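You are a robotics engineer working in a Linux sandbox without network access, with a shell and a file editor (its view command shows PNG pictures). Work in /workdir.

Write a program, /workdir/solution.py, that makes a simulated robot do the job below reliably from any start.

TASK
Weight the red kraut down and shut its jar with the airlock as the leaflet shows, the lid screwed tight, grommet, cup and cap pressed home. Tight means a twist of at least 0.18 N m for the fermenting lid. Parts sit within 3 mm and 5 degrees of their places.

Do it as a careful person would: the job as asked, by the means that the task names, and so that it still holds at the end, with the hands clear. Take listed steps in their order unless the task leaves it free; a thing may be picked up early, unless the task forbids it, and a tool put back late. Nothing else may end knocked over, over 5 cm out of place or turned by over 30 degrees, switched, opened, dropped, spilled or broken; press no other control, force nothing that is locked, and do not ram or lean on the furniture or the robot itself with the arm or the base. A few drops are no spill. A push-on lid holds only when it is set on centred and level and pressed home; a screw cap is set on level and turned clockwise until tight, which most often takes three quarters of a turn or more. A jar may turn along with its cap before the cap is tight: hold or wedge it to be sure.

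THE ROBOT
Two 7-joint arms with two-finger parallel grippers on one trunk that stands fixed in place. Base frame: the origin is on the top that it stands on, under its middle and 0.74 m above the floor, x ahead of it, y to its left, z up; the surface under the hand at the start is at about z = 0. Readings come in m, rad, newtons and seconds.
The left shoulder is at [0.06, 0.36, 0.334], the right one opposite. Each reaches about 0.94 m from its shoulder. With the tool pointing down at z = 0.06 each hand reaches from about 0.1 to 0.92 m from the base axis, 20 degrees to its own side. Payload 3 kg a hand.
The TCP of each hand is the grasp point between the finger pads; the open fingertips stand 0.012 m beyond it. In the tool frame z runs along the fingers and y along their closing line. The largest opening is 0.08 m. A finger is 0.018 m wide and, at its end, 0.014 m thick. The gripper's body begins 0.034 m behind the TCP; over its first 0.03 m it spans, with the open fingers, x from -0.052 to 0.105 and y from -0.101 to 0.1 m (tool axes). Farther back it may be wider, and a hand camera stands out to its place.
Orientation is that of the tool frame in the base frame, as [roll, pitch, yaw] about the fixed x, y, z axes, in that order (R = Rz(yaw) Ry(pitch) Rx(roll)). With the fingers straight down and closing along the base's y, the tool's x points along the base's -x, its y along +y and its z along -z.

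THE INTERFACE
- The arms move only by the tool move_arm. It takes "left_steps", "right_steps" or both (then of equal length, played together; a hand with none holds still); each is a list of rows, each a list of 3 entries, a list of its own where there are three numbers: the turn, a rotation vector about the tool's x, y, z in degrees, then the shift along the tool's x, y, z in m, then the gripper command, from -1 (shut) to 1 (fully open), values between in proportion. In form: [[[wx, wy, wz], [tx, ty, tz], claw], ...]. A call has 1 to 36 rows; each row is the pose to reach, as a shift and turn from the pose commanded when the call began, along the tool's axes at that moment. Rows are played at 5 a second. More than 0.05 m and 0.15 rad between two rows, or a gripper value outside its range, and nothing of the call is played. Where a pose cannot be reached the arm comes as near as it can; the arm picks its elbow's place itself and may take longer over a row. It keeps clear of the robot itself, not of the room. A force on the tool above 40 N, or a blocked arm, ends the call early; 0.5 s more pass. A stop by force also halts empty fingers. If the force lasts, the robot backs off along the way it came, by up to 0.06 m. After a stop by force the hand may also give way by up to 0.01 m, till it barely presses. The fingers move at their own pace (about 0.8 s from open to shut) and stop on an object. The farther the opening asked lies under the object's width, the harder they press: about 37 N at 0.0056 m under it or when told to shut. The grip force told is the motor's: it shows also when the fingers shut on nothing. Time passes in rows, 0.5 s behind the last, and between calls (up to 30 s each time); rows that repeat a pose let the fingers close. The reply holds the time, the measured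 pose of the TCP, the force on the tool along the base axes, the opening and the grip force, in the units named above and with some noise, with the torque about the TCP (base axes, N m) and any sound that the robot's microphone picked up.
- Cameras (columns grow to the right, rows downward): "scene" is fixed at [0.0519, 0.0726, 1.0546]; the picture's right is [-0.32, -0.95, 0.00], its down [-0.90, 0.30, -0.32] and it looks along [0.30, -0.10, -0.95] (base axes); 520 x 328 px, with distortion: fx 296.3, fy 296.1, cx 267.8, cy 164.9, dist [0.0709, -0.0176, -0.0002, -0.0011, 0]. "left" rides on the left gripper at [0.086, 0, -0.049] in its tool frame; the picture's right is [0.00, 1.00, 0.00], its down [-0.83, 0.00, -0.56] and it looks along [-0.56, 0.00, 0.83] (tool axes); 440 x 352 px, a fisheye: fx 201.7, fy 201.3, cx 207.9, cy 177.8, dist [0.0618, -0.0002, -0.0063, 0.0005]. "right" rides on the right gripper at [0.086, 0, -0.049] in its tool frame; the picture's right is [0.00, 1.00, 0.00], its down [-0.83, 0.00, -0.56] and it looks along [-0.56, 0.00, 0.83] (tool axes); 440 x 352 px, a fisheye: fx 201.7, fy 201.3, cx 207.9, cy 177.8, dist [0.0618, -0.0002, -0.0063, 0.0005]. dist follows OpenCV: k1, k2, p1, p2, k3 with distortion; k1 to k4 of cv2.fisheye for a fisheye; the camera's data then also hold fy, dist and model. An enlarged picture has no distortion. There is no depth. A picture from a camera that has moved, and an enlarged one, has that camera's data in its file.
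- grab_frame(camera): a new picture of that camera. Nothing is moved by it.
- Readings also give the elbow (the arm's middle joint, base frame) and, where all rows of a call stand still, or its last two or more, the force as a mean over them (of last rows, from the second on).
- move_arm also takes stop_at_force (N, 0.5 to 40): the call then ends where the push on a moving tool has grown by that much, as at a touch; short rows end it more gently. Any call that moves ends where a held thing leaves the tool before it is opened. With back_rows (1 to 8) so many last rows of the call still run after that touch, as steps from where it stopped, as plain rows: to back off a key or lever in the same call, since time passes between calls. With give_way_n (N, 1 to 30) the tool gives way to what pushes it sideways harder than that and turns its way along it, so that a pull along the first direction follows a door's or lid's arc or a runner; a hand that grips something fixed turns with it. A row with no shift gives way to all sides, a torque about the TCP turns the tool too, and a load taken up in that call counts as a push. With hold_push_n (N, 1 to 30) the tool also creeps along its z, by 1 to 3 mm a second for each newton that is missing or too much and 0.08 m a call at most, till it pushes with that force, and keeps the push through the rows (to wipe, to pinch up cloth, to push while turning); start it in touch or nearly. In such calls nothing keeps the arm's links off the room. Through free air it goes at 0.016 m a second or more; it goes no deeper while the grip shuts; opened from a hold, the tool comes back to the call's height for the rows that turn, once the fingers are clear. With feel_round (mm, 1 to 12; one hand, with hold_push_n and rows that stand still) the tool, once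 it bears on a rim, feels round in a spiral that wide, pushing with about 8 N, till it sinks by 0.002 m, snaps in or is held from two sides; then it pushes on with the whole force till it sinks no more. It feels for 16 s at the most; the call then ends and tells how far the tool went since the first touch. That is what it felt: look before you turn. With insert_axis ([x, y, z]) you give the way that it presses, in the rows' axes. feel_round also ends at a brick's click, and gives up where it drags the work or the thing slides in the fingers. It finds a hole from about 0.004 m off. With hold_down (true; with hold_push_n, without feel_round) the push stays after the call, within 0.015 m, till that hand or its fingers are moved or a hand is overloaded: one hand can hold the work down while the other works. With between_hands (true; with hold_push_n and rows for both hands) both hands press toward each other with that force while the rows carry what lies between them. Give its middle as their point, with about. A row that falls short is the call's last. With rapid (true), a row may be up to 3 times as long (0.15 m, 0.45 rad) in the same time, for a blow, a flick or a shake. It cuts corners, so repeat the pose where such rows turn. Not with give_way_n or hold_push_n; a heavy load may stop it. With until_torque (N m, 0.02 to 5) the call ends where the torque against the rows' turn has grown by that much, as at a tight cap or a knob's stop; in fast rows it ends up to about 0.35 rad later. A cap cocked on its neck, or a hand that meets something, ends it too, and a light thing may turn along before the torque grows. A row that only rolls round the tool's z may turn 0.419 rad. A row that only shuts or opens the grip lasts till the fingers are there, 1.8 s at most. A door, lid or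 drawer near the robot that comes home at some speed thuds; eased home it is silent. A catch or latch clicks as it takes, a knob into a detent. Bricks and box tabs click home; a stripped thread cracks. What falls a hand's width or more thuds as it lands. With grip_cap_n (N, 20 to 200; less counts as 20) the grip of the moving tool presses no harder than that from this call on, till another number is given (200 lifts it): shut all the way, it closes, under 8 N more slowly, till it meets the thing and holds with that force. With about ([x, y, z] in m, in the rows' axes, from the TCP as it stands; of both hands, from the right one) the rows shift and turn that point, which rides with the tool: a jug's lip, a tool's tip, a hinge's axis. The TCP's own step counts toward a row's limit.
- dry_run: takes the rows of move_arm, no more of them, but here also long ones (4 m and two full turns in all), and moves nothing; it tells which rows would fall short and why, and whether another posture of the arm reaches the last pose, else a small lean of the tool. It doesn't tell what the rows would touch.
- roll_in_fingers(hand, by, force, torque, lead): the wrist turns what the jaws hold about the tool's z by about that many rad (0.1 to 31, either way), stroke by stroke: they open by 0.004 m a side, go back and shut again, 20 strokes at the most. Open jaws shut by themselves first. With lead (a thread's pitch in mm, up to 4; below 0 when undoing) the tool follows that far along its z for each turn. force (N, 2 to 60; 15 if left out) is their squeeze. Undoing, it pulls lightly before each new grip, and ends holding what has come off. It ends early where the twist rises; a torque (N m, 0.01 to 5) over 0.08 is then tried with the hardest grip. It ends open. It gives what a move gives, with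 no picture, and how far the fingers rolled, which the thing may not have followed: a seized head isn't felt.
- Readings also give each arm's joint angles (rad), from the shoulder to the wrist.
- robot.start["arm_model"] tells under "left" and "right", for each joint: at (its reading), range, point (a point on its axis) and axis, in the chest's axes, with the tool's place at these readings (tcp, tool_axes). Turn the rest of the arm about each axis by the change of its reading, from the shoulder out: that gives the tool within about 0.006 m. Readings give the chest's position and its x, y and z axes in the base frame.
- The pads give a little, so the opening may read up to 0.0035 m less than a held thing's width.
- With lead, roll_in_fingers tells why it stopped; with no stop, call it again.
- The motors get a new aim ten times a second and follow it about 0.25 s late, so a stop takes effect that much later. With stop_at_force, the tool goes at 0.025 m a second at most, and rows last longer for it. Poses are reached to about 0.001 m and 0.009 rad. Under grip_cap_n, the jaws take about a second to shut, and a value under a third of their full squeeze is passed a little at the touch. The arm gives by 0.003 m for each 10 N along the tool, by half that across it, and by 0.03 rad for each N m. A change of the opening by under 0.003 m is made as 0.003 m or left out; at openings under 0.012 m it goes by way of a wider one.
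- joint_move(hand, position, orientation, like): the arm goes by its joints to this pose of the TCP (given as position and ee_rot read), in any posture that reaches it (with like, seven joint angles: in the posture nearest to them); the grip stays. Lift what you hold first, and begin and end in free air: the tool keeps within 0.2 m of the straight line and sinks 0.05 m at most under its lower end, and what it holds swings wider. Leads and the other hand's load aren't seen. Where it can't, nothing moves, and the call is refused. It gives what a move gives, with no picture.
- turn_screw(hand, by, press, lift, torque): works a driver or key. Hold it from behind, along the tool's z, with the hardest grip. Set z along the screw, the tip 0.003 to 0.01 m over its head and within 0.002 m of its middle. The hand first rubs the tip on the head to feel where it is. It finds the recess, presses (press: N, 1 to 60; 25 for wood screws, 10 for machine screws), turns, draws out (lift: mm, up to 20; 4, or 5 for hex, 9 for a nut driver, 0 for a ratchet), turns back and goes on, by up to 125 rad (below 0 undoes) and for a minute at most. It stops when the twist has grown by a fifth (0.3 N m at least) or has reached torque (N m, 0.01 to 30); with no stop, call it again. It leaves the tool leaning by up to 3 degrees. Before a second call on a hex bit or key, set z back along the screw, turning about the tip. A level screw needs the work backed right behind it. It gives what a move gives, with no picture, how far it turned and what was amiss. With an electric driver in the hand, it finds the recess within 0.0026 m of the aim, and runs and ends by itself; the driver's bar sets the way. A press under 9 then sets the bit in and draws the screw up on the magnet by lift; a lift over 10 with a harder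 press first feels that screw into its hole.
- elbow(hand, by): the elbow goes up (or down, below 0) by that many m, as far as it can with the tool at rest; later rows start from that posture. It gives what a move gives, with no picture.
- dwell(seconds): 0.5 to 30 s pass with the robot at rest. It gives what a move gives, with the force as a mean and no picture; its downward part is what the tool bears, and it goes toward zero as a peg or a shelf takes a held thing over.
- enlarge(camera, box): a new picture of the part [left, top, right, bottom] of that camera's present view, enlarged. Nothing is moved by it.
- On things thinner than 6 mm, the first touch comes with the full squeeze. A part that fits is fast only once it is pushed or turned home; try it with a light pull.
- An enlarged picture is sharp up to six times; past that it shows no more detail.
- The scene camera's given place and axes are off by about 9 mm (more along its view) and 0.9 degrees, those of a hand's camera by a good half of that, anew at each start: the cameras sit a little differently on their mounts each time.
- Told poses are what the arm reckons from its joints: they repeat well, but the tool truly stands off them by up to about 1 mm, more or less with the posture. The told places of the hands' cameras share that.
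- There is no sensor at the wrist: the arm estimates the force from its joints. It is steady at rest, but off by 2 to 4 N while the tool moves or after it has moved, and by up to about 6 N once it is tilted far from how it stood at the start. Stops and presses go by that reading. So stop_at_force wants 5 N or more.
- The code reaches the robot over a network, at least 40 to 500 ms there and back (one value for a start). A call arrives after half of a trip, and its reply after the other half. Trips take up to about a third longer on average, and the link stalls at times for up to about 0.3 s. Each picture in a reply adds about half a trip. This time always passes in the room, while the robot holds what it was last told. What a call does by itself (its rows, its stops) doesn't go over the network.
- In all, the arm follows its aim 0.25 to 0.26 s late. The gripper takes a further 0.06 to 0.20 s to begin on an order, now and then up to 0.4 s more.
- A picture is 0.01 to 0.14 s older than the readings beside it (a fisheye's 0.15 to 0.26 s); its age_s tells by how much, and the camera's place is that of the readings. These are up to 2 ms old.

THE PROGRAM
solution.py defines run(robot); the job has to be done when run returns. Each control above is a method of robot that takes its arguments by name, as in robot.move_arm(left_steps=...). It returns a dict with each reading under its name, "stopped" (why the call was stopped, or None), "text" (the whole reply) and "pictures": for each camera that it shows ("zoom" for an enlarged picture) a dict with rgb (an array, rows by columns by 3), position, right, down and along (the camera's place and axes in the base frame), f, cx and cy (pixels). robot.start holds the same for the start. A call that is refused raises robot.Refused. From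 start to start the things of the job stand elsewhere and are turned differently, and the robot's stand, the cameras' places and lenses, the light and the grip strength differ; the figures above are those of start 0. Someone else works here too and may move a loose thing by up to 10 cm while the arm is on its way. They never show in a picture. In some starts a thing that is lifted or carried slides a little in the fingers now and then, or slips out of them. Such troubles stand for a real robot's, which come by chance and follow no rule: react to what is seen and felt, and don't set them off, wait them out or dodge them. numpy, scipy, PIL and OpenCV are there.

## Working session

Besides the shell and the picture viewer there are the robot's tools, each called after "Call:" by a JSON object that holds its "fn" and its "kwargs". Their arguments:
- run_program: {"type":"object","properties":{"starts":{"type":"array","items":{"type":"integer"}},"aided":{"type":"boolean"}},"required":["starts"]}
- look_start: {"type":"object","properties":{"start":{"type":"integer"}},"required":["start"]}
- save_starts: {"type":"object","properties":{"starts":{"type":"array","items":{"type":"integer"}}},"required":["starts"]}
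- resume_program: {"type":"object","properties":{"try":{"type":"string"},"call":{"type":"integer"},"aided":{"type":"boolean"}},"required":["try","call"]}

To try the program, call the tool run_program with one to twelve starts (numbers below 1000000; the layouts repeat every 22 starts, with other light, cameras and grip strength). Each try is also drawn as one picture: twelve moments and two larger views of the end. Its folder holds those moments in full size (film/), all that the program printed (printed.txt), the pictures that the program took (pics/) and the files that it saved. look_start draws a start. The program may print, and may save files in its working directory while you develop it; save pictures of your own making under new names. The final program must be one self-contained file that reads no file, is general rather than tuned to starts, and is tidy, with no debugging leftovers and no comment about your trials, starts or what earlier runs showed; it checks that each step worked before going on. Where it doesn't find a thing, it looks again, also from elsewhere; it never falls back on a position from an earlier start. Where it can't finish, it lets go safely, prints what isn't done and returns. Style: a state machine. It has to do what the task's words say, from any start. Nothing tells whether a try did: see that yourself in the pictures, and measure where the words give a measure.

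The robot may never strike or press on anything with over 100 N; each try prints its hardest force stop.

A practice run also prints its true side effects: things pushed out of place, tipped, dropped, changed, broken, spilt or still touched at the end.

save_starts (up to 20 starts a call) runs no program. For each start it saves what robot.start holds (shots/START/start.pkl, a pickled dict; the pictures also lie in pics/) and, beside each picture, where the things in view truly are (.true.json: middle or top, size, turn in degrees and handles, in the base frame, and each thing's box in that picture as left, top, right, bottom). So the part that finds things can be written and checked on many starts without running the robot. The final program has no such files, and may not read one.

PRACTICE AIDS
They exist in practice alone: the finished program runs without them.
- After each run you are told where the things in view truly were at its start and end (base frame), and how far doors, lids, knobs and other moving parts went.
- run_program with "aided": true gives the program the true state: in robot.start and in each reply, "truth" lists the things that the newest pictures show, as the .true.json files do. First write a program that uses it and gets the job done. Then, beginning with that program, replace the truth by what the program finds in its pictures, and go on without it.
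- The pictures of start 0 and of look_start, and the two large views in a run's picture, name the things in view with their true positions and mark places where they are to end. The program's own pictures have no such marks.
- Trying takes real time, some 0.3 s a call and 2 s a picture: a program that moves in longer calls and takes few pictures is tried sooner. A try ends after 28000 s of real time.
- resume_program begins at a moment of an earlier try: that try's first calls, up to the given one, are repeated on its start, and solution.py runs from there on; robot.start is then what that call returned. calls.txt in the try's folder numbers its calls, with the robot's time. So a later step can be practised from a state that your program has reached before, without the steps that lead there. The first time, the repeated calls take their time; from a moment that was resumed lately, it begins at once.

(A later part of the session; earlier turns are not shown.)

```bash
cd /workdir && cat src/p5_lookout.py src/p6_steps.py src/devlog.py; cat lg; cat build.py
```

```text
# ---------------------------------------------------------------- looking

class Lookout:
    """Looks for things and measures them, and keeps the rig's knowledge of the table up to date."""

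    SURVEY = ((0.33, 0.3), (0.26, 0.1), (0.36, 0.42))       # x and outward y of each hand
    MOVED = 0.13                                            # how far off a moved thing is looked for
    TABLE = (0, BOARD)                                      # levels of the table and of the boards

    def __init__(self, rig):
        self.rig, self.bodies = rig, rig.bodies
        self.leaflet = self.ground = None
        self.stack = [JAR]                                  # the jar and the parts that are home on it
        self.measured = set()                               # shapes whose pose is more than a sighting

    @property
    def guide(self):
        """The part of the stack whose edges show best where it stands."""
        return LID if LID in self.stack else JAR

    def hiding(self, place, *but, within=0.15):
        """What may hide a place from a camera."""
        return [self.leaflet] + [
            body for shape, body in self.bodies.items() if shape not in but
            and (shape in self.stack or shape in self.measured) and norm(body.foot[:2] - place[:2]) < within]

    def loose(self):
        held = [hand.load.shape for hand in self.rig.hands if hand.load]
        return [shape for shape in (*PARTS, STAND) if shape not in self.stack + held]

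    def stack_points(self):
        return np.vstack([self.bodies[shape].points() for shape in self.stack])

    def on_jar(self, body):
        return norm((body.middle - self.bodies[JAR].foot)[:2]) < 1.5 * JAR.radius and body.middle[2] > 0.07

    def survey(self):
        """Looks over the whole table with both hands, from other places each time; returns the views."""
        rig, views = self.rig, []
        for hand in sorted(rig.hands, key=lambda hand: hand is not rig.busy):
            rig.take_turn(hand)
            for x, y in self.SURVEY:
                jitter = rig.rng.uniform(-1, 1, 3) * [0.05, 0.04, 0.012] * bool(self.ground)
                yaws = np.array([0, 15, -15, 35, -35])
                places = [x, hand.outward * y, 0.33] + jitter + np.outer([0, 0.04], UP)[:, None]
                tools = pose(pointing_down(yaws, 22), places).reshape(-1, 4, 4)
                rig.go(hand, tools, np.r_[abs(yaws) / 15, abs(yaws) / 15 + 3])
                if not hand.calibrated and not hand.load:
                    hand.calibrate_camera()
                views.append(hand.view())
        self.leaflet = Leaflet.find(views) or self.leaflet
        if not self.leaflet or not all(hand.calibrated for hand in rig.hands):
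            raise Setback("the leaflet or the fingers are not made out")
        self.find_stack(views, (0.3, 0), 0.3)
        self.ground = Ground(views, [self.leaflet, self.bodies[JAR]])
        rig.fixtures = np.vstack([self.leaflet.points(), self.ground.points()])
        for shape in self.loose():
            for place in self.sight(shape, views)[:1]:
                if shape not in self.bodies or norm(self.bodies[shape].middle - place) > 0.03:
                    self.suppose(Body(shape, [*place[:2], BOARD]))
        return views

    def suppose(self, body):
        """Notes where a thing probably is."""
        self.bodies[body.shape] = body
        self.measured.discard(body.shape)

    def know(self, body):
        """Notes where a thing has been measured."""
        self.bodies[body.shape] = body
        self.measured.add(body.shape)

    def sight(self, shape, views, centre=(0.38, 0), span=(0.32, 0.65), level=0.025):
        """Places on a level where the views suggest the shape."""
        return sightings(shape, views, centre, span, level, self.hiding(np.zeros(3), shape, within=np.inf))

    def find_stack(self, views, centre, span):
        """Finds the jar by the topmost broad thing in it or on it, and moves the stack there."""
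        mark = [shape for shape in self.stack if shape.radius > 0.03][-1]
        old = self.bodies.get(mark) or Body(JAR, np.zeros(3))
        others = [self.leaflet]
        places = sightings(mark, views, centre, span, 0.11 if mark is JAR else old.middle[2], others)
        if any(norm(place[:2] - old.foot[:2]) < 0.012 for place in places[:1]):
            return
        guide = self.bodies.get(self.guide, old)
        rough = [slide(guide.moved(shift((place - old.foot) * [1, 1, 0])), views, 0.03, others) for place in places[:2]]
        if JAR in self.bodies:
            rough += filter(None, [measure(guide, views, STANDING, others)])
        if not rough:
            raise Setback("the jar is not found")
        self.bodies.setdefault(JAR, old)
        self.move_stack(max(rough, key=lambda body: merit(body, views, others)).foot - guide.foot)

    def move_stack(self, offset):
        """Shifts the jar over the table, with all that is on it."""
        for shape in [shape for shape, body in self.bodies.items() if shape in self.stack or self.on_jar(body)]:
            self.bodies[shape] = self.bodies[shape].moved(shift(offset * [1, 1, 0]))

    def look_at(self, body, distance, leans, earlier=(), hands=None):
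        """Aims a camera at a body, from another side than the earlier views; returns the hand."""
        rig = self.rig
        yaw, lean = grid(np.arange(0, 360, 15), leans).T
        others = self.hiding(body.middle, body.shape, within=0.25)
        marks = body.points()[::len(body.shape.points) // 24]
        ways = []
        for hand in hands or rig.hands:
            tools = pose(pointing_down(yaw, lean), body.middle) @ shift(-carry(hand.mount, UP[None] * distance)[0])
            eyes = (tools @ hand.mount)[:, :3, 3]
            bearing = unit((eyes - body.middle) * [1, 1, 0])
            costs = 0.05 * abs(lean - leans[0]) + 8 * np.array(
                [Sight(hand.lens, tool, hand.mount, OPEN).covered(marks, others).mean() for tool in tools])
            for view in earlier:
                costs += 3 * np.maximum(bearing @ unit(view.eye - body.middle), 0)
            if earlier:
                costs += 3 * norm(body.axis[:2]) * (1 - abs(bearing @ body.axis))
            ways += [(*way, hand) for way in itertools.islice(rig.ranked(hand, tools, costs, each=1), 4)]
        trouble = NoWay(f"no camera can be aimed at the {body.shape.name}")
        for _, _, posture, hand in sorted(ways, key=lambda way: way[0] + 2 * (way[3] is not rig.busy)):
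            try:
                rig.take_turn(hand)
                rig.travel(hand, posture)
                hand.rest()
                return hand
            except NoWay as no_way:
                trouble = no_way
        raise trouble

    def find(self, seat):
        """Measures the part for a seat: where it was last seen, or else wherever a new survey suggests it."""
        shape, last = seat.shape, self.bodies.get(seat.shape)
        if last and self.on_jar(last):
            if self.inspect(last, seat):
                return
            last = Body(shape, [*last.foot[:2], BOARD])
        if last and self.inspect(last):
            return
        self.bodies.pop(shape, None)
        known = self.bodies[JAR].foot
        for place in self.sight(shape, self.survey()):
            if self.inspect(Body(shape, [*place[:2], BOARD])):
                return
        seat = seat.moved(shift(self.bodies[JAR].foot - known))
        if not self.inspect(seat, seat):
            raise Setback("it is not found")

    def inspect(self, body, seat=None):
        """Looks closely for a part on the table or, given its seat, on the jar; tells whether it is there."""
        shape = body.shape
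        self.measured.discard(shape)
        wide = [self.look_at(body, 0.24, (25, 10, 40)).view()]
        if seat:
            self.find_stack(wide, body.middle, self.MOVED)
            levels = min(seat.foot[2], JAR.height), self.stack_points()[:, 2].max()
            places = self.sight(shape, wide, self.bodies[JAR].foot, JAR.radius, levels[1] + 0.005)
        else:
            levels, places = self.TABLE, self.sight(shape, wide, body.middle, self.MOVED)
        for place in places[:2]:
            body = identify(shape, wide, place, self.hiding(place, shape), levels)[0]
            if overlap(body, wide, self.hiding(place, shape)) > 0.3:
                break
        else:
            return False
        self.bodies[shape], close = body, []
        while len(close) < 4:
            hand = self.look_at(body, 0.17, (0, -10, 15, 30), close or wide)
            close.append(hand.view(body))
            if len(wide) < 2:
                wide.append(hand.view())
            others = self.hiding(body.middle, shape)
            body, margin = identify(shape, close + wide[:1], body.middle, others, levels)
            if not confirmed(body, close[-1:], others):
                if len(close) > 1:
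                    return False
            elif margin > 0.02:
                break
        self.know(body)
        self.update_neighbours(body, wide)
        return True

    def update_neighbours(self, part, views):
        for shape in self.loose():
            old = self.bodies.get(shape)
            if shape is part.shape or not old or norm(old.middle - part.middle) > 0.2:
                continue
            others = self.hiding(old.middle, shape)
            if shape in self.measured and overlap(old, views, others) > 0.5:
                continue
            for place in self.sight(shape, views, old.middle, self.MOVED)[:1]:
                body = identify(shape, views, place, self.hiding(place, shape), self.TABLE)[0]
                if overlap(body, views, self.hiding(place, shape)) > 0.35:
                    self.know(body)

    def measure_load(self):
        """Measures how the load sits in the fingers, where it may have slid or swung; tells whether it is made out."""
        hand = self.rig.busy
        views, axes = [hand.view(hand.held())], hand.tool[:3, :3]
        prior = stiffness([0.002, 0.0005, 0.003], [1, 4, 1], axes)
        fits = []
        for angle in np.radians([0, 12, -12, 25, -25, 40, -40]):
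            guess = hand.load.moved(hand.tool @ pose(turn(Y, angle)))
            fits += filter(None, [measure(guess, views, prior, (), 0.012, (axes[:, 0], axes[:, 2]))])
            if fits and np.divide(*evidence(fits[0], views)) > 0.65:
                break
        if fits:
            hand.load = max(fits, key=lambda body: merit(body, views, ())).moved(inverse(hand.tool))
        return bool(fits)

    def measure_base(self, shape, views):
        """Fits a part of the stack to the views, and moves the whole stack with it; tells whether it is there."""
        old = self.bodies[shape]
        body = measure(old, views, STANDING, self.hiding(old.foot, shape), 0.012)
        if body:
            self.move_stack(body.foot - old.foot)
        return bool(body)

    def measure_set(self, shape):
        """Measures a part that has been set on the jar, and the stack under it, from two sides."""
        body, views, stack_views = self.bodies[shape], [], []
        for leans in ((25, 35, 15), (-5, 5, 15)):
            hand = self.look_at(body, 0.17, leans, views, [self.rig.busy])
            views.append(hand.view(body))
            stack_views.append(hand.view(self.bodies[self.guide]))
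        body = measure(body, views, stiffness(0.004, 4), self.hiding(body.foot, shape), 0.01)
        if not body:
            raise Setback("it is not where it was set")
        self.know(body)
        self.measure_base(self.guide, stack_views)
        self.know(body)
# ---------------------------------------------------------------- the leaflet's steps

PAD_MIDDLE, PAD_HALF = 0.003, 0.008   # where a pad's middle is along the tool, and half its size
LID_TOP, PITCH = 0.02, 0.004          # height of the lid round its knob, and its thread's pitch
TWIST = 0.27                          # N m at which the lid is taken as tight; the task asks for 0.18
HOME = 0.0026, 0.0024, 4              # how far aside, above and askew (degrees) a finished part may measure
PLAY = 0.007                          # how much wider than a part the fingers open


class Step:
    """One part of the leaflet: where it goes, how it is held and how it is made fast.

    Its foot belongs seat above its base's foot. The pads grip it between the heights of band, width apart
    and aside off its axis, with a force of squeeze or, if it is soft, squashing it by squash. It may be let
    go up to drop above its seat, and may rest up to proud above that, askew by so many degrees, until it
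    is made fast. press tells at what height on it the fingertips press, and how far apart.
    The lengths are given in millimetres."""

    def __init__(self, shape, base, seat, band, width, aside=0, squeeze=20, squash=0, drop=0, proud=3, askew=10,
                 press=()):
        self.shape, self.base, self.squeeze, self.askew = shape, base, squeeze, askew
        self.seat, self.width, self.aside, self.squash, self.drop, self.proud = MM * np.array(
            [seat, width, aside, squash, drop, proud])
        self.band, self.press = MM * np.array(band), [MM * length for length in press]

    def holds(self):
        """Ways to hold the part: tool poses in its frame, with their leans, widths and costs."""
        low, high = self.band
        lean, out, height, side = grid(np.arange(-176, 180, 8), [0, 0.003, 0.006],
                                       spaced(low - 0.003, high + 0.003, max((high - low) / 12, 0.0015)),
                                       [1, -1] if self.aside else [0]).T
        pad = np.c_[out * np.sign(lean), side * self.aside, height]
        tools = pose(pointing_down(0, lean), pad) @ shift(-UP * PAD_MIDDLE)
        line = carry(inverse(tools), np.outer(spaced(low, high, MM), UP))[..., ::2] - [0, PAD_MIDDLE]
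        touch = (abs(line) < PAD_HALF).all(-1).sum(1) * MM
        costs = 3 * (1 - np.minimum(touch / min(high - low, 2 * PAD_HALF), 1)) + 100 * out
        costs += 15 * abs(height - (low + high) / 2)
        good = (touch > 0.0055) & ((out == 0) | (abs(lean) > 20))
        holds = [(tool, angle, self.width, cost) for tool, angle, cost in zip(tools[good], lean[good], costs[good])]
        if self.shape.radius < OPEN / 2:
            radius, height = self.shape.profile.T
            end = min(radius[height == 0].max(), radius[height == self.shape.height].max())
            endways = pose(turn(X, np.pi / 2), UP * self.shape.height / 2)
            holds += [(endways @ shift(-UP * (PAD_MIDDLE + out)), 180, self.shape.height, 3 + 200 * out)
                      for out in np.arange(0, end + 0.003, 0.002)]
        return map(np.array, zip(*holds))

    def let_go_height(self, hold, stack):
        """How far above its seat a part so held can be let go, given points of the stack round the seat."""
        if abs(hold[2, 1]) < 0.2 and -28 < np.degrees(np.arctan2(hold[2, 0], -hold[2, 2])) < 95:
            for height in spaced(0, self.drop, 0.002):
                if min(gripper_gap(shift(UP * height) @ hold, self.width + play, stack) for play in (0, PLAY)) > 0.001:
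                    return height
        return None

    def grasps(self, body, stack, things, ground):
        """Tool poses, widths and costs to take the part as it lies; dear ones serve only to set it aside."""
        holds, leans, widths, costs = self.holds()
        tools = body.frame @ pose(turn(UP, np.radians(np.arange(0, 360, 10))))[:, None] @ holds
        steep = tools[..., 2, 2] < -0.6
        for i in np.flatnonzero(steep.any(0)):
            height = self.let_go_height(holds[i], stack)
            if gripper_gap(holds[i], widths[i] + PLAY, self.shape.points) < 0.001:
                steep[:, i] = False
            elif height is None:
                costs[i] += 20 + abs((leans[i] + 169) % 360 - 180) / (2 if body.tilt > 135 else 60)
            else:
                costs[i] += abs(leans[i]) / 15 + 250 * height
        things = things[norm(things - body.middle) < 0.25]
        edges = {width: gripper_edges(width + PLAY) for width in set(widths)}
        found, blocked = {}, {}
        for i, spin in sorted(zip(*np.nonzero(steep.T)), key=lambda pair: costs[pair[0]]):
            tool, kind = tools[spin, i], (spin, leans[i], holds[i, 1, 3] > 0.03)
            if kind in found or any(norm(tool[:3, 3] - place) < depth for place, depth in blocked.get(kind, ())):
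                continue
            gap = 0.02 if ground.gap(carry(tool, edges[widths[i]])) > 0.0018 else 0
            for back in (0, 0.02, 0.045):
                if gap > 0.001:
                    gap = min(gap, gripper_gap(tool @ shift(-UP * back), widths[i] + PLAY, things))
            if gap > 0.001:
                found[kind] = tool, widths[i], costs[i] + 0.006 / gap
            else:
                blocked.setdefault(kind, []).append((tool[:3, 3], 0.001 - gap))
        if not found:
            raise Setback("there is no room to grip it")
        return map(np.array, zip(*found.values()))


STEPS = (
    Step(DISC, JAR, 88.5, (3.4, 28), 12, squeeze=35, askew=4),
    Step(WEIGHT, DISC, 3.4, (12, 28), 34, squeeze=40, askew=4),
    Step(SEAL, JAR, 114, (0, 10.5), 7.9, aside=43, drop=8, proud=9, press=(10.5, 80)),
    Step(LID, JAR, 109, (20, 40), 48, squeeze=35, proud=9, askew=4),
    Step(GROMMET, LID, 30, (10, 20), 28, squash=3.5, drop=4, proud=5, press=(20, 12)),
    Step(CUP, GROMMET, 1.8, (19, 58), 35, drop=6, proud=6, press=(58.4, 20)),
    Step(BELL, LID, 62.8, (0, 37.5), 19, drop=14),
    Step(CAP, LID, 82.8, (0, 24), 41.8, proud=5, press=(24, 16)),
)


import pickle, time, traceback, sys, types, glob
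RESUME = []
np.set_printoptions(precision=1, suppress=True, linewidth=200)
LOG = open('log.txt', 'w'); STORE = []; TRUTH = {}; HOPS = []; FITS = []; PLANS = []; T0 = time.process_time()
def log(*a):
    print(*a, file=LOG, flush=True)
NAMES = {'kraut jar': JAR, 'packing disc': DISC, 'pickling weight': WEIGHT, 'jar seal': SEAL, 'fermenting lid': LID,
         'rubber grommet': GROMMET, 'airlock cup': CUP, 'airlock bell': BELL, 'airlock cap': CAP}
NAME = {v: k for k, v in NAMES.items()}
_call = Hand.call
NCALL = [0]
def call(self, control, **k):
    NCALL[0] += 1
    short = ' '.join((f'{len(v)}r {np.round(v[-1][0], 1)} {np.array(v[-1][1]) * 1e3} c{(v[-1][2] + 1) * 40:.0f}' if a.endswith('_steps') else f'{a}={np.round(v, 3).tolist()}') for a, v in k.items() if a not in ('like', 'orientation', 'hand', 'camera'))
    q0 = self.posture
    try:
        r = _call(self, control, **k)
        if 'like' in k: HOPS.append((self.side, q0, np.array(k['like']), self.posture))
    except Setback as e:
        if 'like' in k: HOPS.append((self.side, q0, np.array(k['like']), None))
        log(f'  #{NCALL[0]} {self.side} {control} {short} REFUSED {e} {q0.round(2).tolist()} {np.round(k.get("like", 0), 2).tolist()}'); raise
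    for th in r.get('truth', []): TRUTH[th['name']] = th
    extra = [l for l in r['text'].split('\n') if not l.startswith(('stops so far', 'left_', 'right_', 'clock', 'chest', 'left joints allow', 'right joints allow'))]
    if control in ('move_arm', 'joint_move', 'roll_in_fingers'):
        dq = f" dq {abs(self.posture - k['like']).max():.2f} q{self.posture}" if 'like' in k else ''
        log(f"  #{NCALL[0]} t{r['clock']:.0f} {self.side[0]} {control[:4]} {short} -> {self.reading('position') * 1e3} F{self.reading('force')} Tz{self.reading('torque')[2]:.2f} w{self.opening * 1e3:.1f} g{self.reading('gripper_force'):.0f}{dq} {' | '.join(extra)[:600]}")
    elif control == 'dry_run' and r.get(f'{self.side} hand would fall short'):
        log(f"  #{NCALL[0]} dry {short} {r['text'][:400]}")
    elif control == 'dwell' and any(extra): log(f"  #{NCALL[0]} dwell {' | '.join(extra)[:300]}")
    return r
Hand.call = call
_View = View.__init__
def view_init(self, picture, *a):
    _View(self, picture, *a); self.args = (picture, *a)
View.__init__ = view_init
_view = Hand.view
STATE = ['']
def view(self, body=None):
    v = _view(self, body); picture = dict(v.args[0]); picture['rgb'] = cv2.imencode('.png', picture['rgb'])[1]
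    STORE.append((STATE[0], self.side, (picture, *v.args[1:5], [plain(b) for b in v.carried]), NCALL[0], dict(TRUTH))); v.number = len(STORE) - 1
    return v
Hand.view = view
def plain(b): return b and ((b.shape.name, b.foot, b.axis) if isinstance(b, Body) else ('leaflet', b.frame))
def report(kind, start, body, views, others, more=''):
    FITS.append((kind, STATE[0], [v.number for v in views], plain(start), plain(body), [plain(o) for o in others]))
    b = body or start; th = TRUTH.get(NAME.get(b.shape)); f, t = evidence(b, views, others)
    log(f"   F{len(FITS) - 1} {kind} {b.shape.name} v{[v.number for v in views]} {'' if body else 'FAILED '}foot {b.foot * 1e3} tilt {b.tilt:.1f} moved {(b.foot - start.foot) * 1e3} {degrees_between(b.axis, start.axis):.1f}deg q{f / t:.2f} o{overlap(b, views, others):.2f}",
        f"err {(b.middle - th['centre']) * 1e3} tilt {th.get('tilt', 0)}" if th and 'centre' in th else '', more)
_measure, _identify = measure, identify
def measure(body, views, prior, others=(), *a, **k):
    r = _measure(body, views, prior, others, *a, **k); report('measure', body, r, views, others); return r
def identify(shape, views, place, others=(), *a, **k):
    r = _identify(shape, views, place, others, *a, **k); report('identify', Body.around(shape, place, UP), r[0], views, others, f'margin {r[1] * 1e3:.0f}'); return r
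import gzip, io
SHAPES = {s.name: s for s in (JAR, STAND, *PARTS)}
def blank(name):
    return globals()[name].__new__(globals()[name])
def save(job, name):
    class P(pickle.Pickler):
        def reducer_override(self, o):
            if type(o).__name__ in ('Job', 'Rig', 'Hand', 'Arm', 'Lookout', 'Body', 'Lens', 'Leaflet', 'Ground', 'View'): return blank, (type(o).__name__,), o.__dict__
            return NotImplemented
        def persistent_id(self, o):
            if o is job.rig.hands[0].robot: return 'robot'
            if o is blank: return 'blank'
            if isinstance(o, Shape): return 'shape:' + o.name
            if isinstance(o, Step): return 'step:' + o.shape.name
            if job.lookout.ground and o is job.lookout.ground.cells: return 'cells'
    job.rig.readings.pop('pictures', None)
    with gzip.open(f'state_{NCALL[0]}.gz', 'wb', 3) as f: P(f).dump((job, name, NCALL[0], TRUTH))
def restore(robot, path):
    class U(pickle.Unpickler):
        def persistent_load(self, i):
            if i == 'robot': return robot
            if i == 'blank': return blank
            if i == 'cells': return grid(np.arange(230), np.arange(500)) * Ground.CELL + Ground.CORNER
            return SHAPES[i[6:]] if i.startswith('shape:') else next(s for s in STEPS if s.shape.name == i[5:])
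    job, name, NCALL[0], truth = U(gzip.open(path)).load(); TRUTH.update(truth); job.__dict__.setdefault('checks', 0); job.rig.__dict__.setdefault('setbacks', 0)
    return job, name
def wrap(name):
    old = getattr(Job, name)
    def new(self, *a):
        STATE[0] = f"{name} {self.step.shape.name if self.steps else ''}"
        log(f"== {STATE[0]} cpu{time.process_time() - T0:.0f} {a[0] if a else ''}")
        if name in ('find', 'pick', 'set_on', 'press', 'screw', 'check'): save(self, name)
        if name == 'find': log('   truth', ' '.join(f"{NAMES[n].name}:{np.array(t['centre']) * 1e3}t{t.get('tilt')}y{t.get('yaw')}" for n, t in TRUTH.items() if NAMES.get(n) in self.lookout.stack))
        if name == 'pick': PLANS.append(dict(step=self.step.shape.name, bodies=[plain(b) for b in self.bodies.values()], stack=[s.name for s in self.lookout.stack]))
        return old(self, *a)
    setattr(Job, name, new)
for name in ('prepare', 'find', 'pick', 'examine', 'set_on', 'set_aside', 'fasten', 'press', 'screw', 'check', 'recover', 'note', 'give_up', 'finish'):
    if hasattr(Job, name): wrap(name)
_let_go, _sits, _felt = Job.let_go, Job.sits, Job.felt_above_seat
def where(self): return f"above seat {self.above_seat() * 1e3:.1f} off jar {(self.part.foot - self.bodies[JAR].foot)[:2] * 1e3} tilt {self.part.tilt:.1f}"
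def let_go(self):
    log(f"   LETGO {where(self)} lean {degrees_between(self.hand.tool[:3, 2], -UP):.0f}"); _let_go(self)
def sits(self, *a):
    r = _sits(self, *a)
    if self.lookout.on_jar(self.part): log(f"   SITS {self.step.shape.name} {r} {where(self)}")
    return r
def felt(self, h):
    r = _felt(self, h); log(f"   FELT {r * 1e3:.1f}"); return r
Job.let_go, Job.sits, Job.felt_above_seat = let_go, sits, felt
def run(robot):
    try:
        if robot.start['clock'] > 1:
            path = next(p for p in RESUME if abs(restore(robot, p)[0].rig.readings['clock'] - robot.start['clock']) < 3)
            job, name = restore(robot, path)
            probe(job) if 'probe' in globals() else job.run(getattr(job, name))
        else:
            job = Job(robot); job.run(job.prepare)
    except Exception:
        log(traceback.format_exc()); print(traceback.format_exc()[-600:])
    log(f'cpu{time.process_time() - T0:.0f}'); print(f'calls {NCALL[0]} cpu {time.process_time() - T0:.0f}')
    pickle.dump(dict(store=STORE, hops=HOPS, truth=TRUTH, fits=FITS, plans=PLANS), open('log.pkl', 'wb'))
#!/bin/bash
# lg run from-pattern [n lines] [width]: compact log
f=runs/$1/log.txt
awk -v p="$2" 'f||$0~p{f=1;print}' $f | head -${3:-60} | sed -e 's/stopped in row \([0-9]*\) ([a-z]* hand): the force on the tool changed by as much as was asked.*/TOUCH r\1/' -e 's/ dq [0-9.]* q\[.*\]//' -e 's/position=\[[^]]*\] //' -e 's/\[-*0\. *-*0\. *-*0\. *\] //' -e 's/  */ /g' | cut -c1-${4:-200}
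import sys,glob
# build.py [dev tail files...] [state files (*.gz)...] : solution.py = src/p*.py (+ tails)
src=''.join(open(f).read().strip('\n')+'\n\n\n' for f in sorted(glob.glob('/workdir/src/p[0-9]*.py'))).rstrip('\n')+'\n'
open('/workdir/core.py','w').write(src)
for f in sys.argv[1:]:
    if not f.endswith('.gz'): src+='\n\n'+open('/workdir/src/'+f+'.py').read()
src=src.replace('RESUME = []','RESUME = '+repr(['/workdir/'+f for f in sys.argv[1:] if f.endswith('.gz')]))
compile(src,'solution.py','exec'); open('/workdir/solution.py','w').write(src); print(src.count('\n'),'lines')
```

```bash
cd /workdir && cat src/p2a_view.py src/p2b_find.py
```

```text
# ---------------------------------------------------------------- pictures

FINGER_EDGES = MM * np.array([        # millimetres, in the tool's axes, y from a pad's inner face outward
    [[8.93, 9.29, -4.5], [8.72, 9.31, 7]], [[6.3, 4, 11.15], [6.3, 9, 11.15]],
    [[8.48, 3, -5.57], [8.48, 8.5, -5.57]], [[-8.85, 3, -5.72], [-8.85, 8, -5.72]],
    [[-7, 7.91, -6.14], [7, 7.9, -6.14]], [[8.94, 16.82, -8.1], [10.07, 23.71, -20.2]],
    [[10.18, 25.18, -25], [10.22, 25.18, -28]], [[-9.25, 9.06, -8.13], [-9.9, 13.98, -16.72]],
    [[8.7, 14.3, -4], [8.61, 14.27, 7]]])
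BODY_EDGE = MM * np.array([[14.08, -30, -34.44], [14.08, 30, -34.44]])
FINGER_WHITE = MM * np.array([[9.6, 16, -14], [9.8, 18, -17], [10, 19.5, -21], [10.2, 21, -26]])
HUES = {                              # hue, its range each way, least saturation
    "red": (-6, 19, 0.42), "orange": (25, 13, 0.55), "yellow": (51, 14, 0.52), "green": (108, 30, 0.28),
    "blue": (211, 20, 0.25), "magenta": (-43, 18, 0.25), "brown": (21, 7, 0.38), "wood": (37, 11, 0.2)}


def ramp(x, zero, one):
    return np.clip((x - zero) / (one - zero), 0, 1)


def told_camera(picture):
    return pose(np.array([picture["right"], picture["down"], picture["along"]]).T, picture["position"])


class Lens:
    """Maps between a camera's axes and its pixels."""

    def __init__(self, picture):
        self.fisheye = picture.get("model") == "fisheye"
        self.focal = np.array([picture["f"], picture.get("fy", picture["f"])])
        self.centre = np.array([picture["cx"], picture["cy"]]) - 0.5
        self.size = np.array(picture["rgb"].shape[1::-1])
        self.angles = np.linspace(0, 1.5, 300)
        if self.fisheye:
            self.radii = self.angles * np.polyval([*picture["dist"][::-1], 1], self.angles ** 2)

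    def pixels(self, local):
        flat, depth = local[..., :2], local[..., 2]
        if self.fisheye:
            radius = np.interp(np.arctan2(norm(flat), depth), self.angles, self.radii, right=9)
            return unit(flat) * radius[..., None] * self.focal + self.centre
        return flat / np.maximum(depth, 1e-3)[..., None] * self.focal + self.centre

    def rays(self, pixels):
        flat = (pixels - self.centre) / self.focal
        if self.fisheye:
            angle = np.interp(norm(flat), self.radii, self.angles)[..., None]
            return np.concatenate([unit(flat) * np.sin(angle), np.cos(angle)], -1)
        return unit(np.concatenate([flat, np.ones_like(flat[..., :1])], -1))

    def shows(self, pixels, border=2):
        inside = ((pixels > border) & (pixels < self.size - 1 - border)).all(-1)
        return inside & (norm((pixels - self.centre) / self.focal) < (1.08 if self.fisheye else 9))


class Sight:
    """Where a hand's camera looks from: the pose of the tool, and of the camera on it."""

    def __init__(self, lens, tool, mount, opening, carried=()):
        self.lens, self.tool, self.opening, self.carried = lens, tool, opening, carried
        self.camera = tool @ mount
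        self.eye = self.camera[:3, 3]

    def sees(self, points, others=()):
        return self.lens.shows(self.pixels(points)) & ~self.covered(points, others)

    def pixels(self, points):
        return self.lens.pixels((points - self.eye) @ self.camera[:3, :3])

    def rays(self, pixels):
        return self.lens.rays(pixels) @ self.camera[:3, :3].T

    def scale(self, point):
        """Pixels to the metre at a point."""
        return norm(self.pixels(point + MM * np.array(across(unit(point - self.eye)))) - self.pixels(point)).mean() / MM

    def covered(self, points, others=()):
        """Which points lie behind the gripper, what it carries, or other bodies."""
        back = inverse(self.tool)
        eye = carry(back, self.eye[None])[0]
        boxes = gripper_boxes(self.opening)[:5] + MM * np.array([[-1.2, -1.2, -1.2], [1.2, 1.2, 1.2]])
        boxes[4, 1, 0] = 0.018
        sight = carry(back, points) - eye + 1e-9
        hidden = sight[:, 2] < -1.4 * sight[:, 0]
        t = (boxes - eye) / sight[hidden, None, None]
        enter, leave = np.minimum(t[:, :, 0], t[:, :, 1]).max(-1), np.maximum(t[:, :, 0], t[:, :, 1]).min(-1)
        hidden[hidden] = ((enter < leave) & (enter < 1) & (leave > 0)).any(1)
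        for body in (*others, *self.carried):
            hidden |= body.first_hit(self.eye[None], unit(points - self.eye)) < norm(points - self.eye) - 0.0015
        return hidden

    def normals(self, points, tangents):
        """Pixels of edge points, their normals, and how far they move along these for a shift."""
        pixels = self.pixels(points)
        slope = (self.pixels(points[:, None] + 1e-5 * np.eye(3)) - pixels[:, None]) / 1e-5
        normals = unit((tangents[..., None] * slope).sum(1))[:, ::-1] * [-1, 1]
        return pixels, normals, dot(slope, normals[:, None])


class View(Sight):
    """A picture from a hand's camera."""

    def __init__(self, picture, tool, mount, opening, gain=1.0, carried=()):
        super().__init__(Lens(picture), tool, mount, opening, carried)
        self.rgb = cv2.GaussianBlur((picture["rgb"] * gain).astype(np.float32), (0, 0), 0.7)
        self.maps = {}

    def balance(self):
        """Gains that make the white fingers grey and bring the table's brightness to 128."""
        links = np.vstack([(FINGER_WHITE + Y * self.opening / 2) * [1, side, 1] for side in (1, -1)])
        white = np.median(self.at(self.rgb, carry(self.tool, links)), 0)
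        table = grid(spaced(0.1, 0.45, 0.01), spaced(-0.6, 0.6, 0.01), [0])
        table = self.at(self.rgb, table[self.sees(table)])
        return white.mean() / white * 128 / np.median(table, 0).mean()

    def likeness(self, colour):
        """For each pixel, from 0 to 1, how well it passes for the colour."""
        if colour not in self.maps:
            hue, saturation, value = np.moveaxis(cv2.cvtColor(self.rgb, cv2.COLOR_RGB2HSV), -1, 0)
            red, green, blue = np.moveaxis(self.rgb, -1, 0) / np.maximum(value, 1)
            if colour in ("white", "paper"):
                like = ramp(green - (red + blue) / 2, 0.04, 0.02) * ramp(red - blue, 0.16, 0.08)
                like = like * (ramp(value, 115, 145) if colour == "white" else ramp(value, 70, 95))
            elif colour == "black":
                like = ramp(value, 85, 62) * ramp(green - blue, 0.06, 0) * ramp(saturation, 0.42, 0.27)
            else:
                middle, width, least = HUES[colour]
                like = (ramp(abs((hue - middle + 180) % 360 - 180), width + 3, width - 3)
                        * ramp(saturation, least - 0.07, least + 0.07) * ramp(value, 20, 40))
                if colour == "wood":
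                    like = like * ramp(saturation, 0.6, 0.5)
            self.maps[colour] = like.astype(np.float32)
        return self.maps[colour]

    def edge_strength(self, pixels, normals, blur):
        """From 0 to 1, how clearly an edge square to the normals passes each pixel (rows, columns, 2)."""
        blur = max(round(blur), 1)
        if blur not in self.maps:
            down, right = np.gradient(cv2.GaussianBlur(self.rgb, (0, 0), blur), axis=(0, 1))
            self.maps[blur] = np.stack([dot(right, right) - dot(down, down), 2 * dot(right, down),
                                        dot(right, right) + dot(down, down)], -1) * (2.5 * blur) ** 2
        even, odd, power = np.moveaxis(sample(self.maps[blur], pixels), -1, 0)
        x, y = normals.T
        square = np.maximum(even * (x * x - y * y) + odd * 2 * x * y - 0.6 * power, 0) / 0.4
        return np.sqrt(square) / (np.sqrt(power) + 25) * self.lens.shows(pixels)

    def at(self, image, points):
        return sample(image, self.pixels(points)[:, None])[:, 0]


def sample(image, pixels):
    """The image at an array (rows, columns, 2) of pixels."""
    return np.concatenate([cv2.remap(image, part, None, cv2.INTER_LINEAR, borderMode=cv2.BORDER_REPLICATE)
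                           for part in np.array_split(pixels.astype(np.float32), len(pixels) // 30000 + 1)])


def profiles(image, pixels, normals, offsets):
    """The image along each normal, averaged a little along the edge."""
    lines = pixels[:, None] + offsets[:, None] * normals[:, None]
    beside = (normals[:, ::-1] * [-1, 1])[:, None]
    return sum(sample(image, lines + step * beside) for step in (-1.5, 0, 1.5)) / 3


def peaks(response, offsets):
    """Offset and height of each line's best peak, near ones preferred; height 0 where it has none."""
    inner = response[:, 1:-1]
    ranked = inner * (inner >= response[:, :-2]) * (inner >= response[:, 2:])
    ranked = ranked * np.exp(-(offsets[1:-1] / offsets[-1]) ** 2)
    best, lines = ranked.argmax(1) + 1, np.arange(len(response))
    a, b, c = (response[lines, best + i] for i in (-1, 0, 1))
    fine = np.clip(0.5 * (a - c) / np.minimum(a - 2 * b + c, -1e-6), -1, 1)
    return offsets[best] + fine * (offsets[1] - offsets[0]), b * (ranked.max(1) > 0)


def nearest_edges(image, pixels, normals, reach):
    """Offset (pixels) and contrast of the colour edge that each normal crosses within reach."""
    offsets = np.arange(-np.ceil(reach) - 1.5, np.ceil(reach) + 1.6, 0.5)
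    lines = profiles(image, pixels, normals, offsets)
    return peaks(norm(lines[:, 4:] - lines[:, :-4]), offsets[2:-2])


def finger_edges(opening):
    segments = [BODY_EDGE] + [(edge + Y * opening / 2) * [1, side, 1] for edge in FINGER_EDGES for side in (1, -1)]
    part = np.linspace(0, 1, 8)[:, None]
    return (np.vstack([a + (b - a) * part for a, b in segments]),
            np.repeat([unit(b - a) for a, b in segments], len(part), 0))


def calibrate(shots, mount):
    """The camera's pose on the tool from pictures of the fingers, and the share of edges that fit it."""
    offsets = MM * grid(spaced(-12, 12, 1), spaced(-12, 12, 1), spaced(-27, 27, 3)) @ mount[:3, :3].T
    score = 0
    for picture, opening in shots:
        view = View(picture, np.eye(4), mount, opening)
        points, tangents = (rows[1::3] for rows in finger_edges(opening))
        normals = view.normals(points, tangents)[1]
        grey = cv2.GaussianBlur(np.sqrt(view.rgb.mean(2)), (0, 0), 1.5)
        slope = sample(np.stack(np.gradient(grey)[::-1], -1), view.pixels(points - offsets[:, None]))
        score = score + np.minimum(abs(dot(slope, normals)), 0.4).sum(1)
    mount = shift(offsets[score.argmax()]) @ mount
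    for reach in (8, 6, 4, 3, 2, 2):
        rows, misses = [], []
        for picture, opening in shots:
            view = View(picture, np.eye(4), mount, opening)
            points, tangents = finger_edges(opening)
            pixels, normals, slope = view.normals(points, tangents)
            miss, contrast = nearest_edges(view.rgb, pixels, normals, reach)
            good = view.lens.shows(pixels, 4) & (contrast > 8)
            rows.append(np.c_[slope, np.cross(points, slope)][good])
            misses.append(miss[good])
        step, misses = robust_step(np.vstack(rows), np.concatenate(misses), reach / 4, np.eye(6) * 100, np.zeros(6))
        mount = inverse(pose(Rotation.from_rotvec(step[3:]).as_matrix(), step[:3])) @ mount
    return mount, (abs(misses) < 0.6).sum() / (len(shots) * len(points))


def robust_step(rows, misses, spread, prior, drift, weights=1.0):
    """Least squares that plays down outliers, with prior rows pulling the drift back to zero."""
    step = np.zeros(rows.shape[1])
    for width in (3, 2, 1, 1, 1):
        trust = weights / (1 + ((misses - rows @ step) / (spread * width)) ** 2) ** 2 / spread ** 2
        step = np.linalg.solve((rows.T * trust) @ rows + prior.T @ prior,
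                               (rows.T * trust) @ misses - prior.T @ prior @ drift)
    return step, misses - rows @ step


# ---------------------------------------------------------------- finding and measuring

def stiffness(shift_spread, turn_degrees, axes=np.eye(3)):
    """Prior rows for a fit: how far a body may shift along, and turn about, the given axes."""
    spreads = np.r_[np.broadcast_to(shift_spread, 3), np.radians(np.broadcast_to(turn_degrees, 3))]
    return np.kron(np.eye(2), axes.T) / spreads[:, None]


LOOSE = stiffness([0.03, 0.03, 0.005], 12)
STANDING = stiffness([0.01, 0.01, 0.0007], 0.3)


def seen_edges(body, view, others):
    """The body's edge points that the view shows, with their pixels, normals and slopes."""
    points, tangents = body.edges(view.eye, max(6 / view.scale(body.middle), 0.001))
    keep = np.isinf(body.first_hit(points, unit(view.eye - points), 0.0005)) & view.sees(points, others)
    return (points[keep], *view.normals(points[keep], tangents[keep]))


def outline_misses(body, view, pixels, normals, reach):
    """For edge points on the body's outline, the offset to where its colour ends, and how clearly."""
    inside = [np.isfinite(body.first_hit(view.eye[None], view.rays(pixels + side * normals))) for side in (-1, 1)]
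    offsets = np.linspace(-1.5, 1.5, 37) * max(reach, 4)
    sums = np.cumsum(profiles(view.likeness(body.shape.colour), pixels, normals, offsets), 1)
    drop = (2 * sums[:, 5:-5] - sums[:, :-10] - sums[:, 10:]) / 5 * (1.0 * inside[0] - inside[1])[:, None]
    return peaks(np.maximum(drop, 0), (offsets[5:-5] + offsets[6:-4]) / 2)


def fit(body, views, prior, reaches, others=()):
    """The body moved onto its edges in the views: by colour while the reach is long, then by contrast."""
    start = body
    for reach in MM * np.array(reaches):
        rows, misses, weights = [np.zeros((0, 6))], [[]], [[]]
        for view in views:
            points, pixels, normals, slope = seen_edges(body, view, others)
            scale = view.scale(body.middle)
            if len(points) < 8:
                continue
            if reach > 0.0026:
                miss, strength = outline_misses(body, view, pixels, normals, reach * scale)
                weight = ramp(strength, 0.15, 0.5)
            else:
                miss, strength = nearest_edges(view.rgb, pixels, normals, max(reach * scale, 1.5))
                weight = ramp(strength, 3, 20)
            rows.append(np.c_[slope, np.cross(points - body.middle, slope)] / scale)
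            misses.append(miss / scale)
            weights.append(weight * 30 / max(len(points), 60))
        drift = np.r_[body.middle - start.middle, np.cross(start.axis, body.axis)]
        step = robust_step(np.vstack(rows), np.concatenate(misses), reach / 3, prior, drift, np.concatenate(weights))[0]
        body = Body.around(body.shape, body.middle + step[:3], Rotation.from_rotvec(step[3:]).apply(body.axis))
    return body


FAR, NEAR, FINE = (14, 10, 7, 4, 3), (5, 3), (2, 1.4, 1, 0.7, 0.6)


def slide(body, views, span, others=(), axes=(X, Y)):
    """The body shifted along two axes, by up to span, to where its edges meet the most in the views."""
    while span > 0.0015:
        step = max(span / 12, 0.0004)
        offsets = grid(*[spaced(-span, span, step)] * 2) @ np.array(axes)
        score = -1e-3 * norm(offsets)
        for view in views:
            points, _, normals, _ = seen_edges(body, view, others)
            if len(points):
                pick = slice(None, None, len(points) // 120 + 1)
                pixels = view.pixels(points[pick] + offsets[:, None])
                score = score + view.edge_strength(pixels, normals[pick], 0.5 * step * view.scale(body.middle)).mean(1)
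        body, span = body.moved(shift(offsets[score.argmax()])), step
    return body


def evidence(body, views, others=()):
    """Length of the body's edges that the views confirm, and of all that they ought to show."""
    found = total = 1e-6
    for view in views:
        _, pixels, normals, _ = seen_edges(body, view, others)
        scale = view.scale(body.middle)
        if len(pixels):
            slack = max(0.0005 * scale, 1)
            miss, strength = nearest_edges(view.rgb, pixels, normals, 2.5 * slack)
            found += (ramp(strength, 3, 12) * ramp(abs(miss), 1.5 * slack, 0.7 * slack)).sum() * max(6 / scale, 0.001)
            total += len(pixels) * max(6 / scale, 0.001)
    return found, total


def merit(body, views, others):
    """Length of confirmed edge, less a share of all that ought to show."""
    return np.dot(evidence(body, views, others), [1, -0.3])


def overlap(body, views, others=()):
    """How well the body's silhouette and the patch of its colour cover each other, from 0 to 1."""
    both = either = 1e-6
    for view in views:
        sight = body.middle - view.eye
        fan = grid(*[np.linspace(-1.15, 1.15, 36) * body.shape.reach] * 2) @ np.array(across(unit(sight)))
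        rays = unit(sight + fan[norm(fan) < 1.15 * body.shape.reach])
        depth = body.first_hit(view.eye[None], rays)
        points = view.eye + rays * np.where(np.isfinite(depth), depth, norm(sight) + 0.1)[:, None]
        like, on, seen = view.at(view.likeness(body.shape.colour), points), np.isfinite(depth), view.sees(points, others)
        both, either = both + (like * on)[seen].sum(), either + np.maximum(like, on)[seen].sum()
    return both / either * (either > 20)


def confirmed(body, views, others=()):
    found, total = evidence(body, views, others)
    return found / total > 0.45 and total > 0.02 and (body.shape is JAR or overlap(body, views, others) > 0.25)


def measure(body, views, prior, others=(), span=0.008, axes=(X, Y)):
    """A body that is about where it is thought to be, fitted to the views; None if they don't bear it out."""
    best = fit(body, views, prior, FINE, others)
    if np.divide(*evidence(best, views, others)) < 0.8:
        starts = slide(body, views, span, others, axes), fit(body, views, prior, NEAR, others)
        fits = [best] + [fit(start, views, prior, FINE, others) for start in starts]
        best = max(fits, key=lambda fitted: merit(fitted, views, others))
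    return best if confirmed(best, views, others) else None


def colour_share(views, points, colour, others):
    """For each point, how well it passes for the colour, as a mean over the views that show it."""
    seen = np.array([view.sees(points, others) for view in views])
    like = np.array([view.at(view.likeness(colour), points) for view in views])
    return (like * seen).sum(0) / np.maximum(seen.sum(0), 1)


def sightings(shape, views, centre, span, height, others=()):
    """Places on a level, the likeliest first, where the views show a patch of the shape's colour and size."""
    step = 0.003
    xs, ys = (np.arange(middle - half, middle + half, step) for middle, half in zip(centre, np.broadcast_to(span, 2)))
    points = grid(xs, ys, [height])
    inner, outer = {JAR: (0, 0.04), SEAL: (0.038, 0.048)}.get(shape, (0, shape.radius))
    beyond = outer + 0.006 if shape in (JAR, SEAL) else shape.reach + 0.004
    radius = norm(grid(*[np.arange(-30, 31) * step] * 2)).reshape(61, 61)
    kernel = 0
    for sign, ring in ((1, (radius >= inner) & (radius < outer)), (-1, abs(radius - beyond - 0.005) < 0.005),
                       (-0.5, radius < inner - 0.008)):
        kernel = kernel + sign * ring / max(ring.sum(), 1)
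    mean = colour_share(views, points, shape.colour, others).reshape(len(xs), len(ys))
    score = cv2.filter2D(mean, -1, kernel, borderType=cv2.BORDER_CONSTANT).ravel()
    places = []
    while len(places) < 4 and score.max() > 0.12:
        places.append(points[score.argmax()])
        score[norm(points - places[-1]) < max(shape.reach, 0.025)] = 0
    return places


def identify(shape, views, place, others, levels):
    """How a loose part lies near a place, on something between two levels.

    Returns the best fit, and by what length of edge it beats those that point another way."""
    def resting(axis, level):
        body = Body.around(shape, place, axis)
        return body.moved(shift(UP * (level - body.lowest())))

    sideways = turn(UP, np.radians(np.arange(0, 360, 30))) @ X if shape.height > shape.radius else ()
    rough = [fit(resting(axis, np.mean(levels)), views, LOOSE, FAR, others) for axis in [UP, -UP, *sideways]]
    rough.sort(key=lambda body: -overlap(body, views, others))
    guesses = [Body.around(shape, body.middle, body.axis * sign) for body in rough[:3] for sign in (1, -1)]
    guesses += [resting(UP * sign, level) for sign in (1, -1) for level in spaced(*levels, 0.012)]
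    scored = []
    for guess in guesses:
        body = fit(slide(guess, views, 0.015, others), views, LOOSE, FINE, others)
        found, total = evidence(body, views, others)
        afloat = max(abs(body.lowest() - np.clip(body.lowest(), *levels)) - 0.004, 0) / 0.01
        afloat += max(min(abs(body.tilt - [0, 90, 180])) - 22, 0) / 15
        girth = 2 * np.pi * shape.radius * len(views)
        scored.append((found - 0.4 * total + girth * (overlap(body, views, others) - 0.5 * afloat), body))
    best, body = max(scored, key=lambda entry: entry[0])
    return body, best - max((score for score, rival in scored if rival.axis @ body.axis < 0.7), default=0)


class Leaflet:
    """The leaflet, a wedge that leans away from the robot: the middle of its front edge, and its turn."""

    HALF_WIDTH, DEPTH, HEIGHT, SETBACK = 0.21, 0.193, 0.265, 0.15

    def __init__(self, x, y, yaw):
        self.frame = pose(turn(UP, yaw), [x, y, 0])

    @classmethod
    def find(cls, views):
        """The pose at which the face is white inside its lower edge and its sides, and not outside."""
        up_face = unit([cls.SETBACK, 0, cls.HEIGHT])
        along, rising = spaced(-0.19, 0.19, 0.02)[:, None] * Y, spaced(0.02, 0.14, 0.02)[:, None] * up_face
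        rim = np.vstack([along, rising + Y * cls.HALF_WIDTH, rising - Y * cls.HALF_WIDTH])
        inward = np.repeat([up_face, -Y, Y], [len(along), len(rising), len(rising)], 0)
        best = np.array([0.48, 0, 0])
        for span, step in (([0.14, 0.3, 0.12], [0.01, 0.02, 0.06]), ([0.012, 0.024, 0.06], [0.003, 0.004, 0.015])):
            trials = best + grid(*(spaced(-half, half, size) for half, size in zip(span, step)))
            frames = pose(turn(UP, trials[:, 2]), trials * [1, 1, 0])
            score = 0
            for view, sign in itertools.product(views, (1, -1)):
                points = carry(frames, rim + sign * inward * 1.5 * step[0]).reshape(-1, 3)
                white = (view.at(view.likeness("paper"), points) - 0.5) * view.sees(points)
                score = score + sign * white.reshape(len(trials), -1).mean(1)
            best = trials[score.argmax()]
        return cls(*best) if score.max() > 0.1 * len(views) else None

    def first_hit(self, origins, directions):
        normal = self.frame[:3, :3] @ unit([-self.HEIGHT, 0, self.SETBACK])
        t = (self.frame[:3, 3] - origins) @ normal / (directions @ normal + 1e-9)
        _, y, z = carry(inverse(self.frame), origins + directions * t[:, None]).T
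        return np.where((t > 0) & (abs(y) < self.HALF_WIDTH + 0.005) & (z > 0) & (z < self.HEIGHT), t, np.inf)

    def points(self):
        front = grid([0], spaced(-self.HALF_WIDTH, self.HALF_WIDTH, 0.012), spaced(0, self.HEIGHT, 0.012))
        back = front + np.outer(self.DEPTH - (self.DEPTH - self.SETBACK) * front[:, 2] / self.HEIGHT, X)
        front = front + np.outer(self.SETBACK * front[:, 2] / self.HEIGHT, X)
        return carry(self.frame, np.vstack([front, back, (front + back) / 2]))


class Ground:
    """The height of what covers the table, cell by cell: the boards, and cloth that lies about."""

    CELL, CORNER, CLOTH = 0.003, np.array([0, -0.81]), 0.075

    def __init__(self, views, others):
        self.heights = np.zeros((230, 500), np.float32)
        self.cells = grid(*map(np.arange, self.heights.shape)) * self.CELL + self.CORNER
        for colour, level, top in (("wood", BOARD, BOARD), ("blue", 0.03, self.CLOTH)):
            share = colour_share(views, np.c_[self.cells, np.full(len(self.cells), level)], colour, others)
            patches = np.uint8(share > 0.5).reshape(self.heights.shape)
            for operation, size in ((cv2.MORPH_OPEN, 3), (cv2.MORPH_CLOSE, 17), (cv2.MORPH_OPEN, 7)):
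                patches = cv2.morphologyEx(patches, operation, np.ones((size, size)))
            for outline in cv2.findContours(patches, cv2.RETR_EXTERNAL, cv2.CHAIN_APPROX_SIMPLE)[0]:
                if cv2.contourArea(outline) * self.CELL ** 2 > 0.01:
                    corners = cv2.boxPoints(cv2.minAreaRect(outline)) if colour == "wood" else cv2.convexHull(outline)
                    cv2.fillConvexPoly(self.heights, np.rint(corners).astype(np.int32), top)
        self.heights = cv2.dilate(self.heights, np.ones((3, 3)))

    def level(self, points):
        index = np.rint((points[..., :2] - self.CORNER) / self.CELL).astype(int)
        return self.heights[tuple(np.moveaxis(np.clip(index, 0, np.array(self.heights.shape) - 1), -1, 0))]

    def gap(self, points):
        return (points[..., 2] - self.level(points)).min(-1)

    def points(self):
        cloth = self.cells[self.heights.ravel() > 2 * BOARD][::7]
        return np.c_[cloth, np.full(len(cloth), self.CLOTH)]
```

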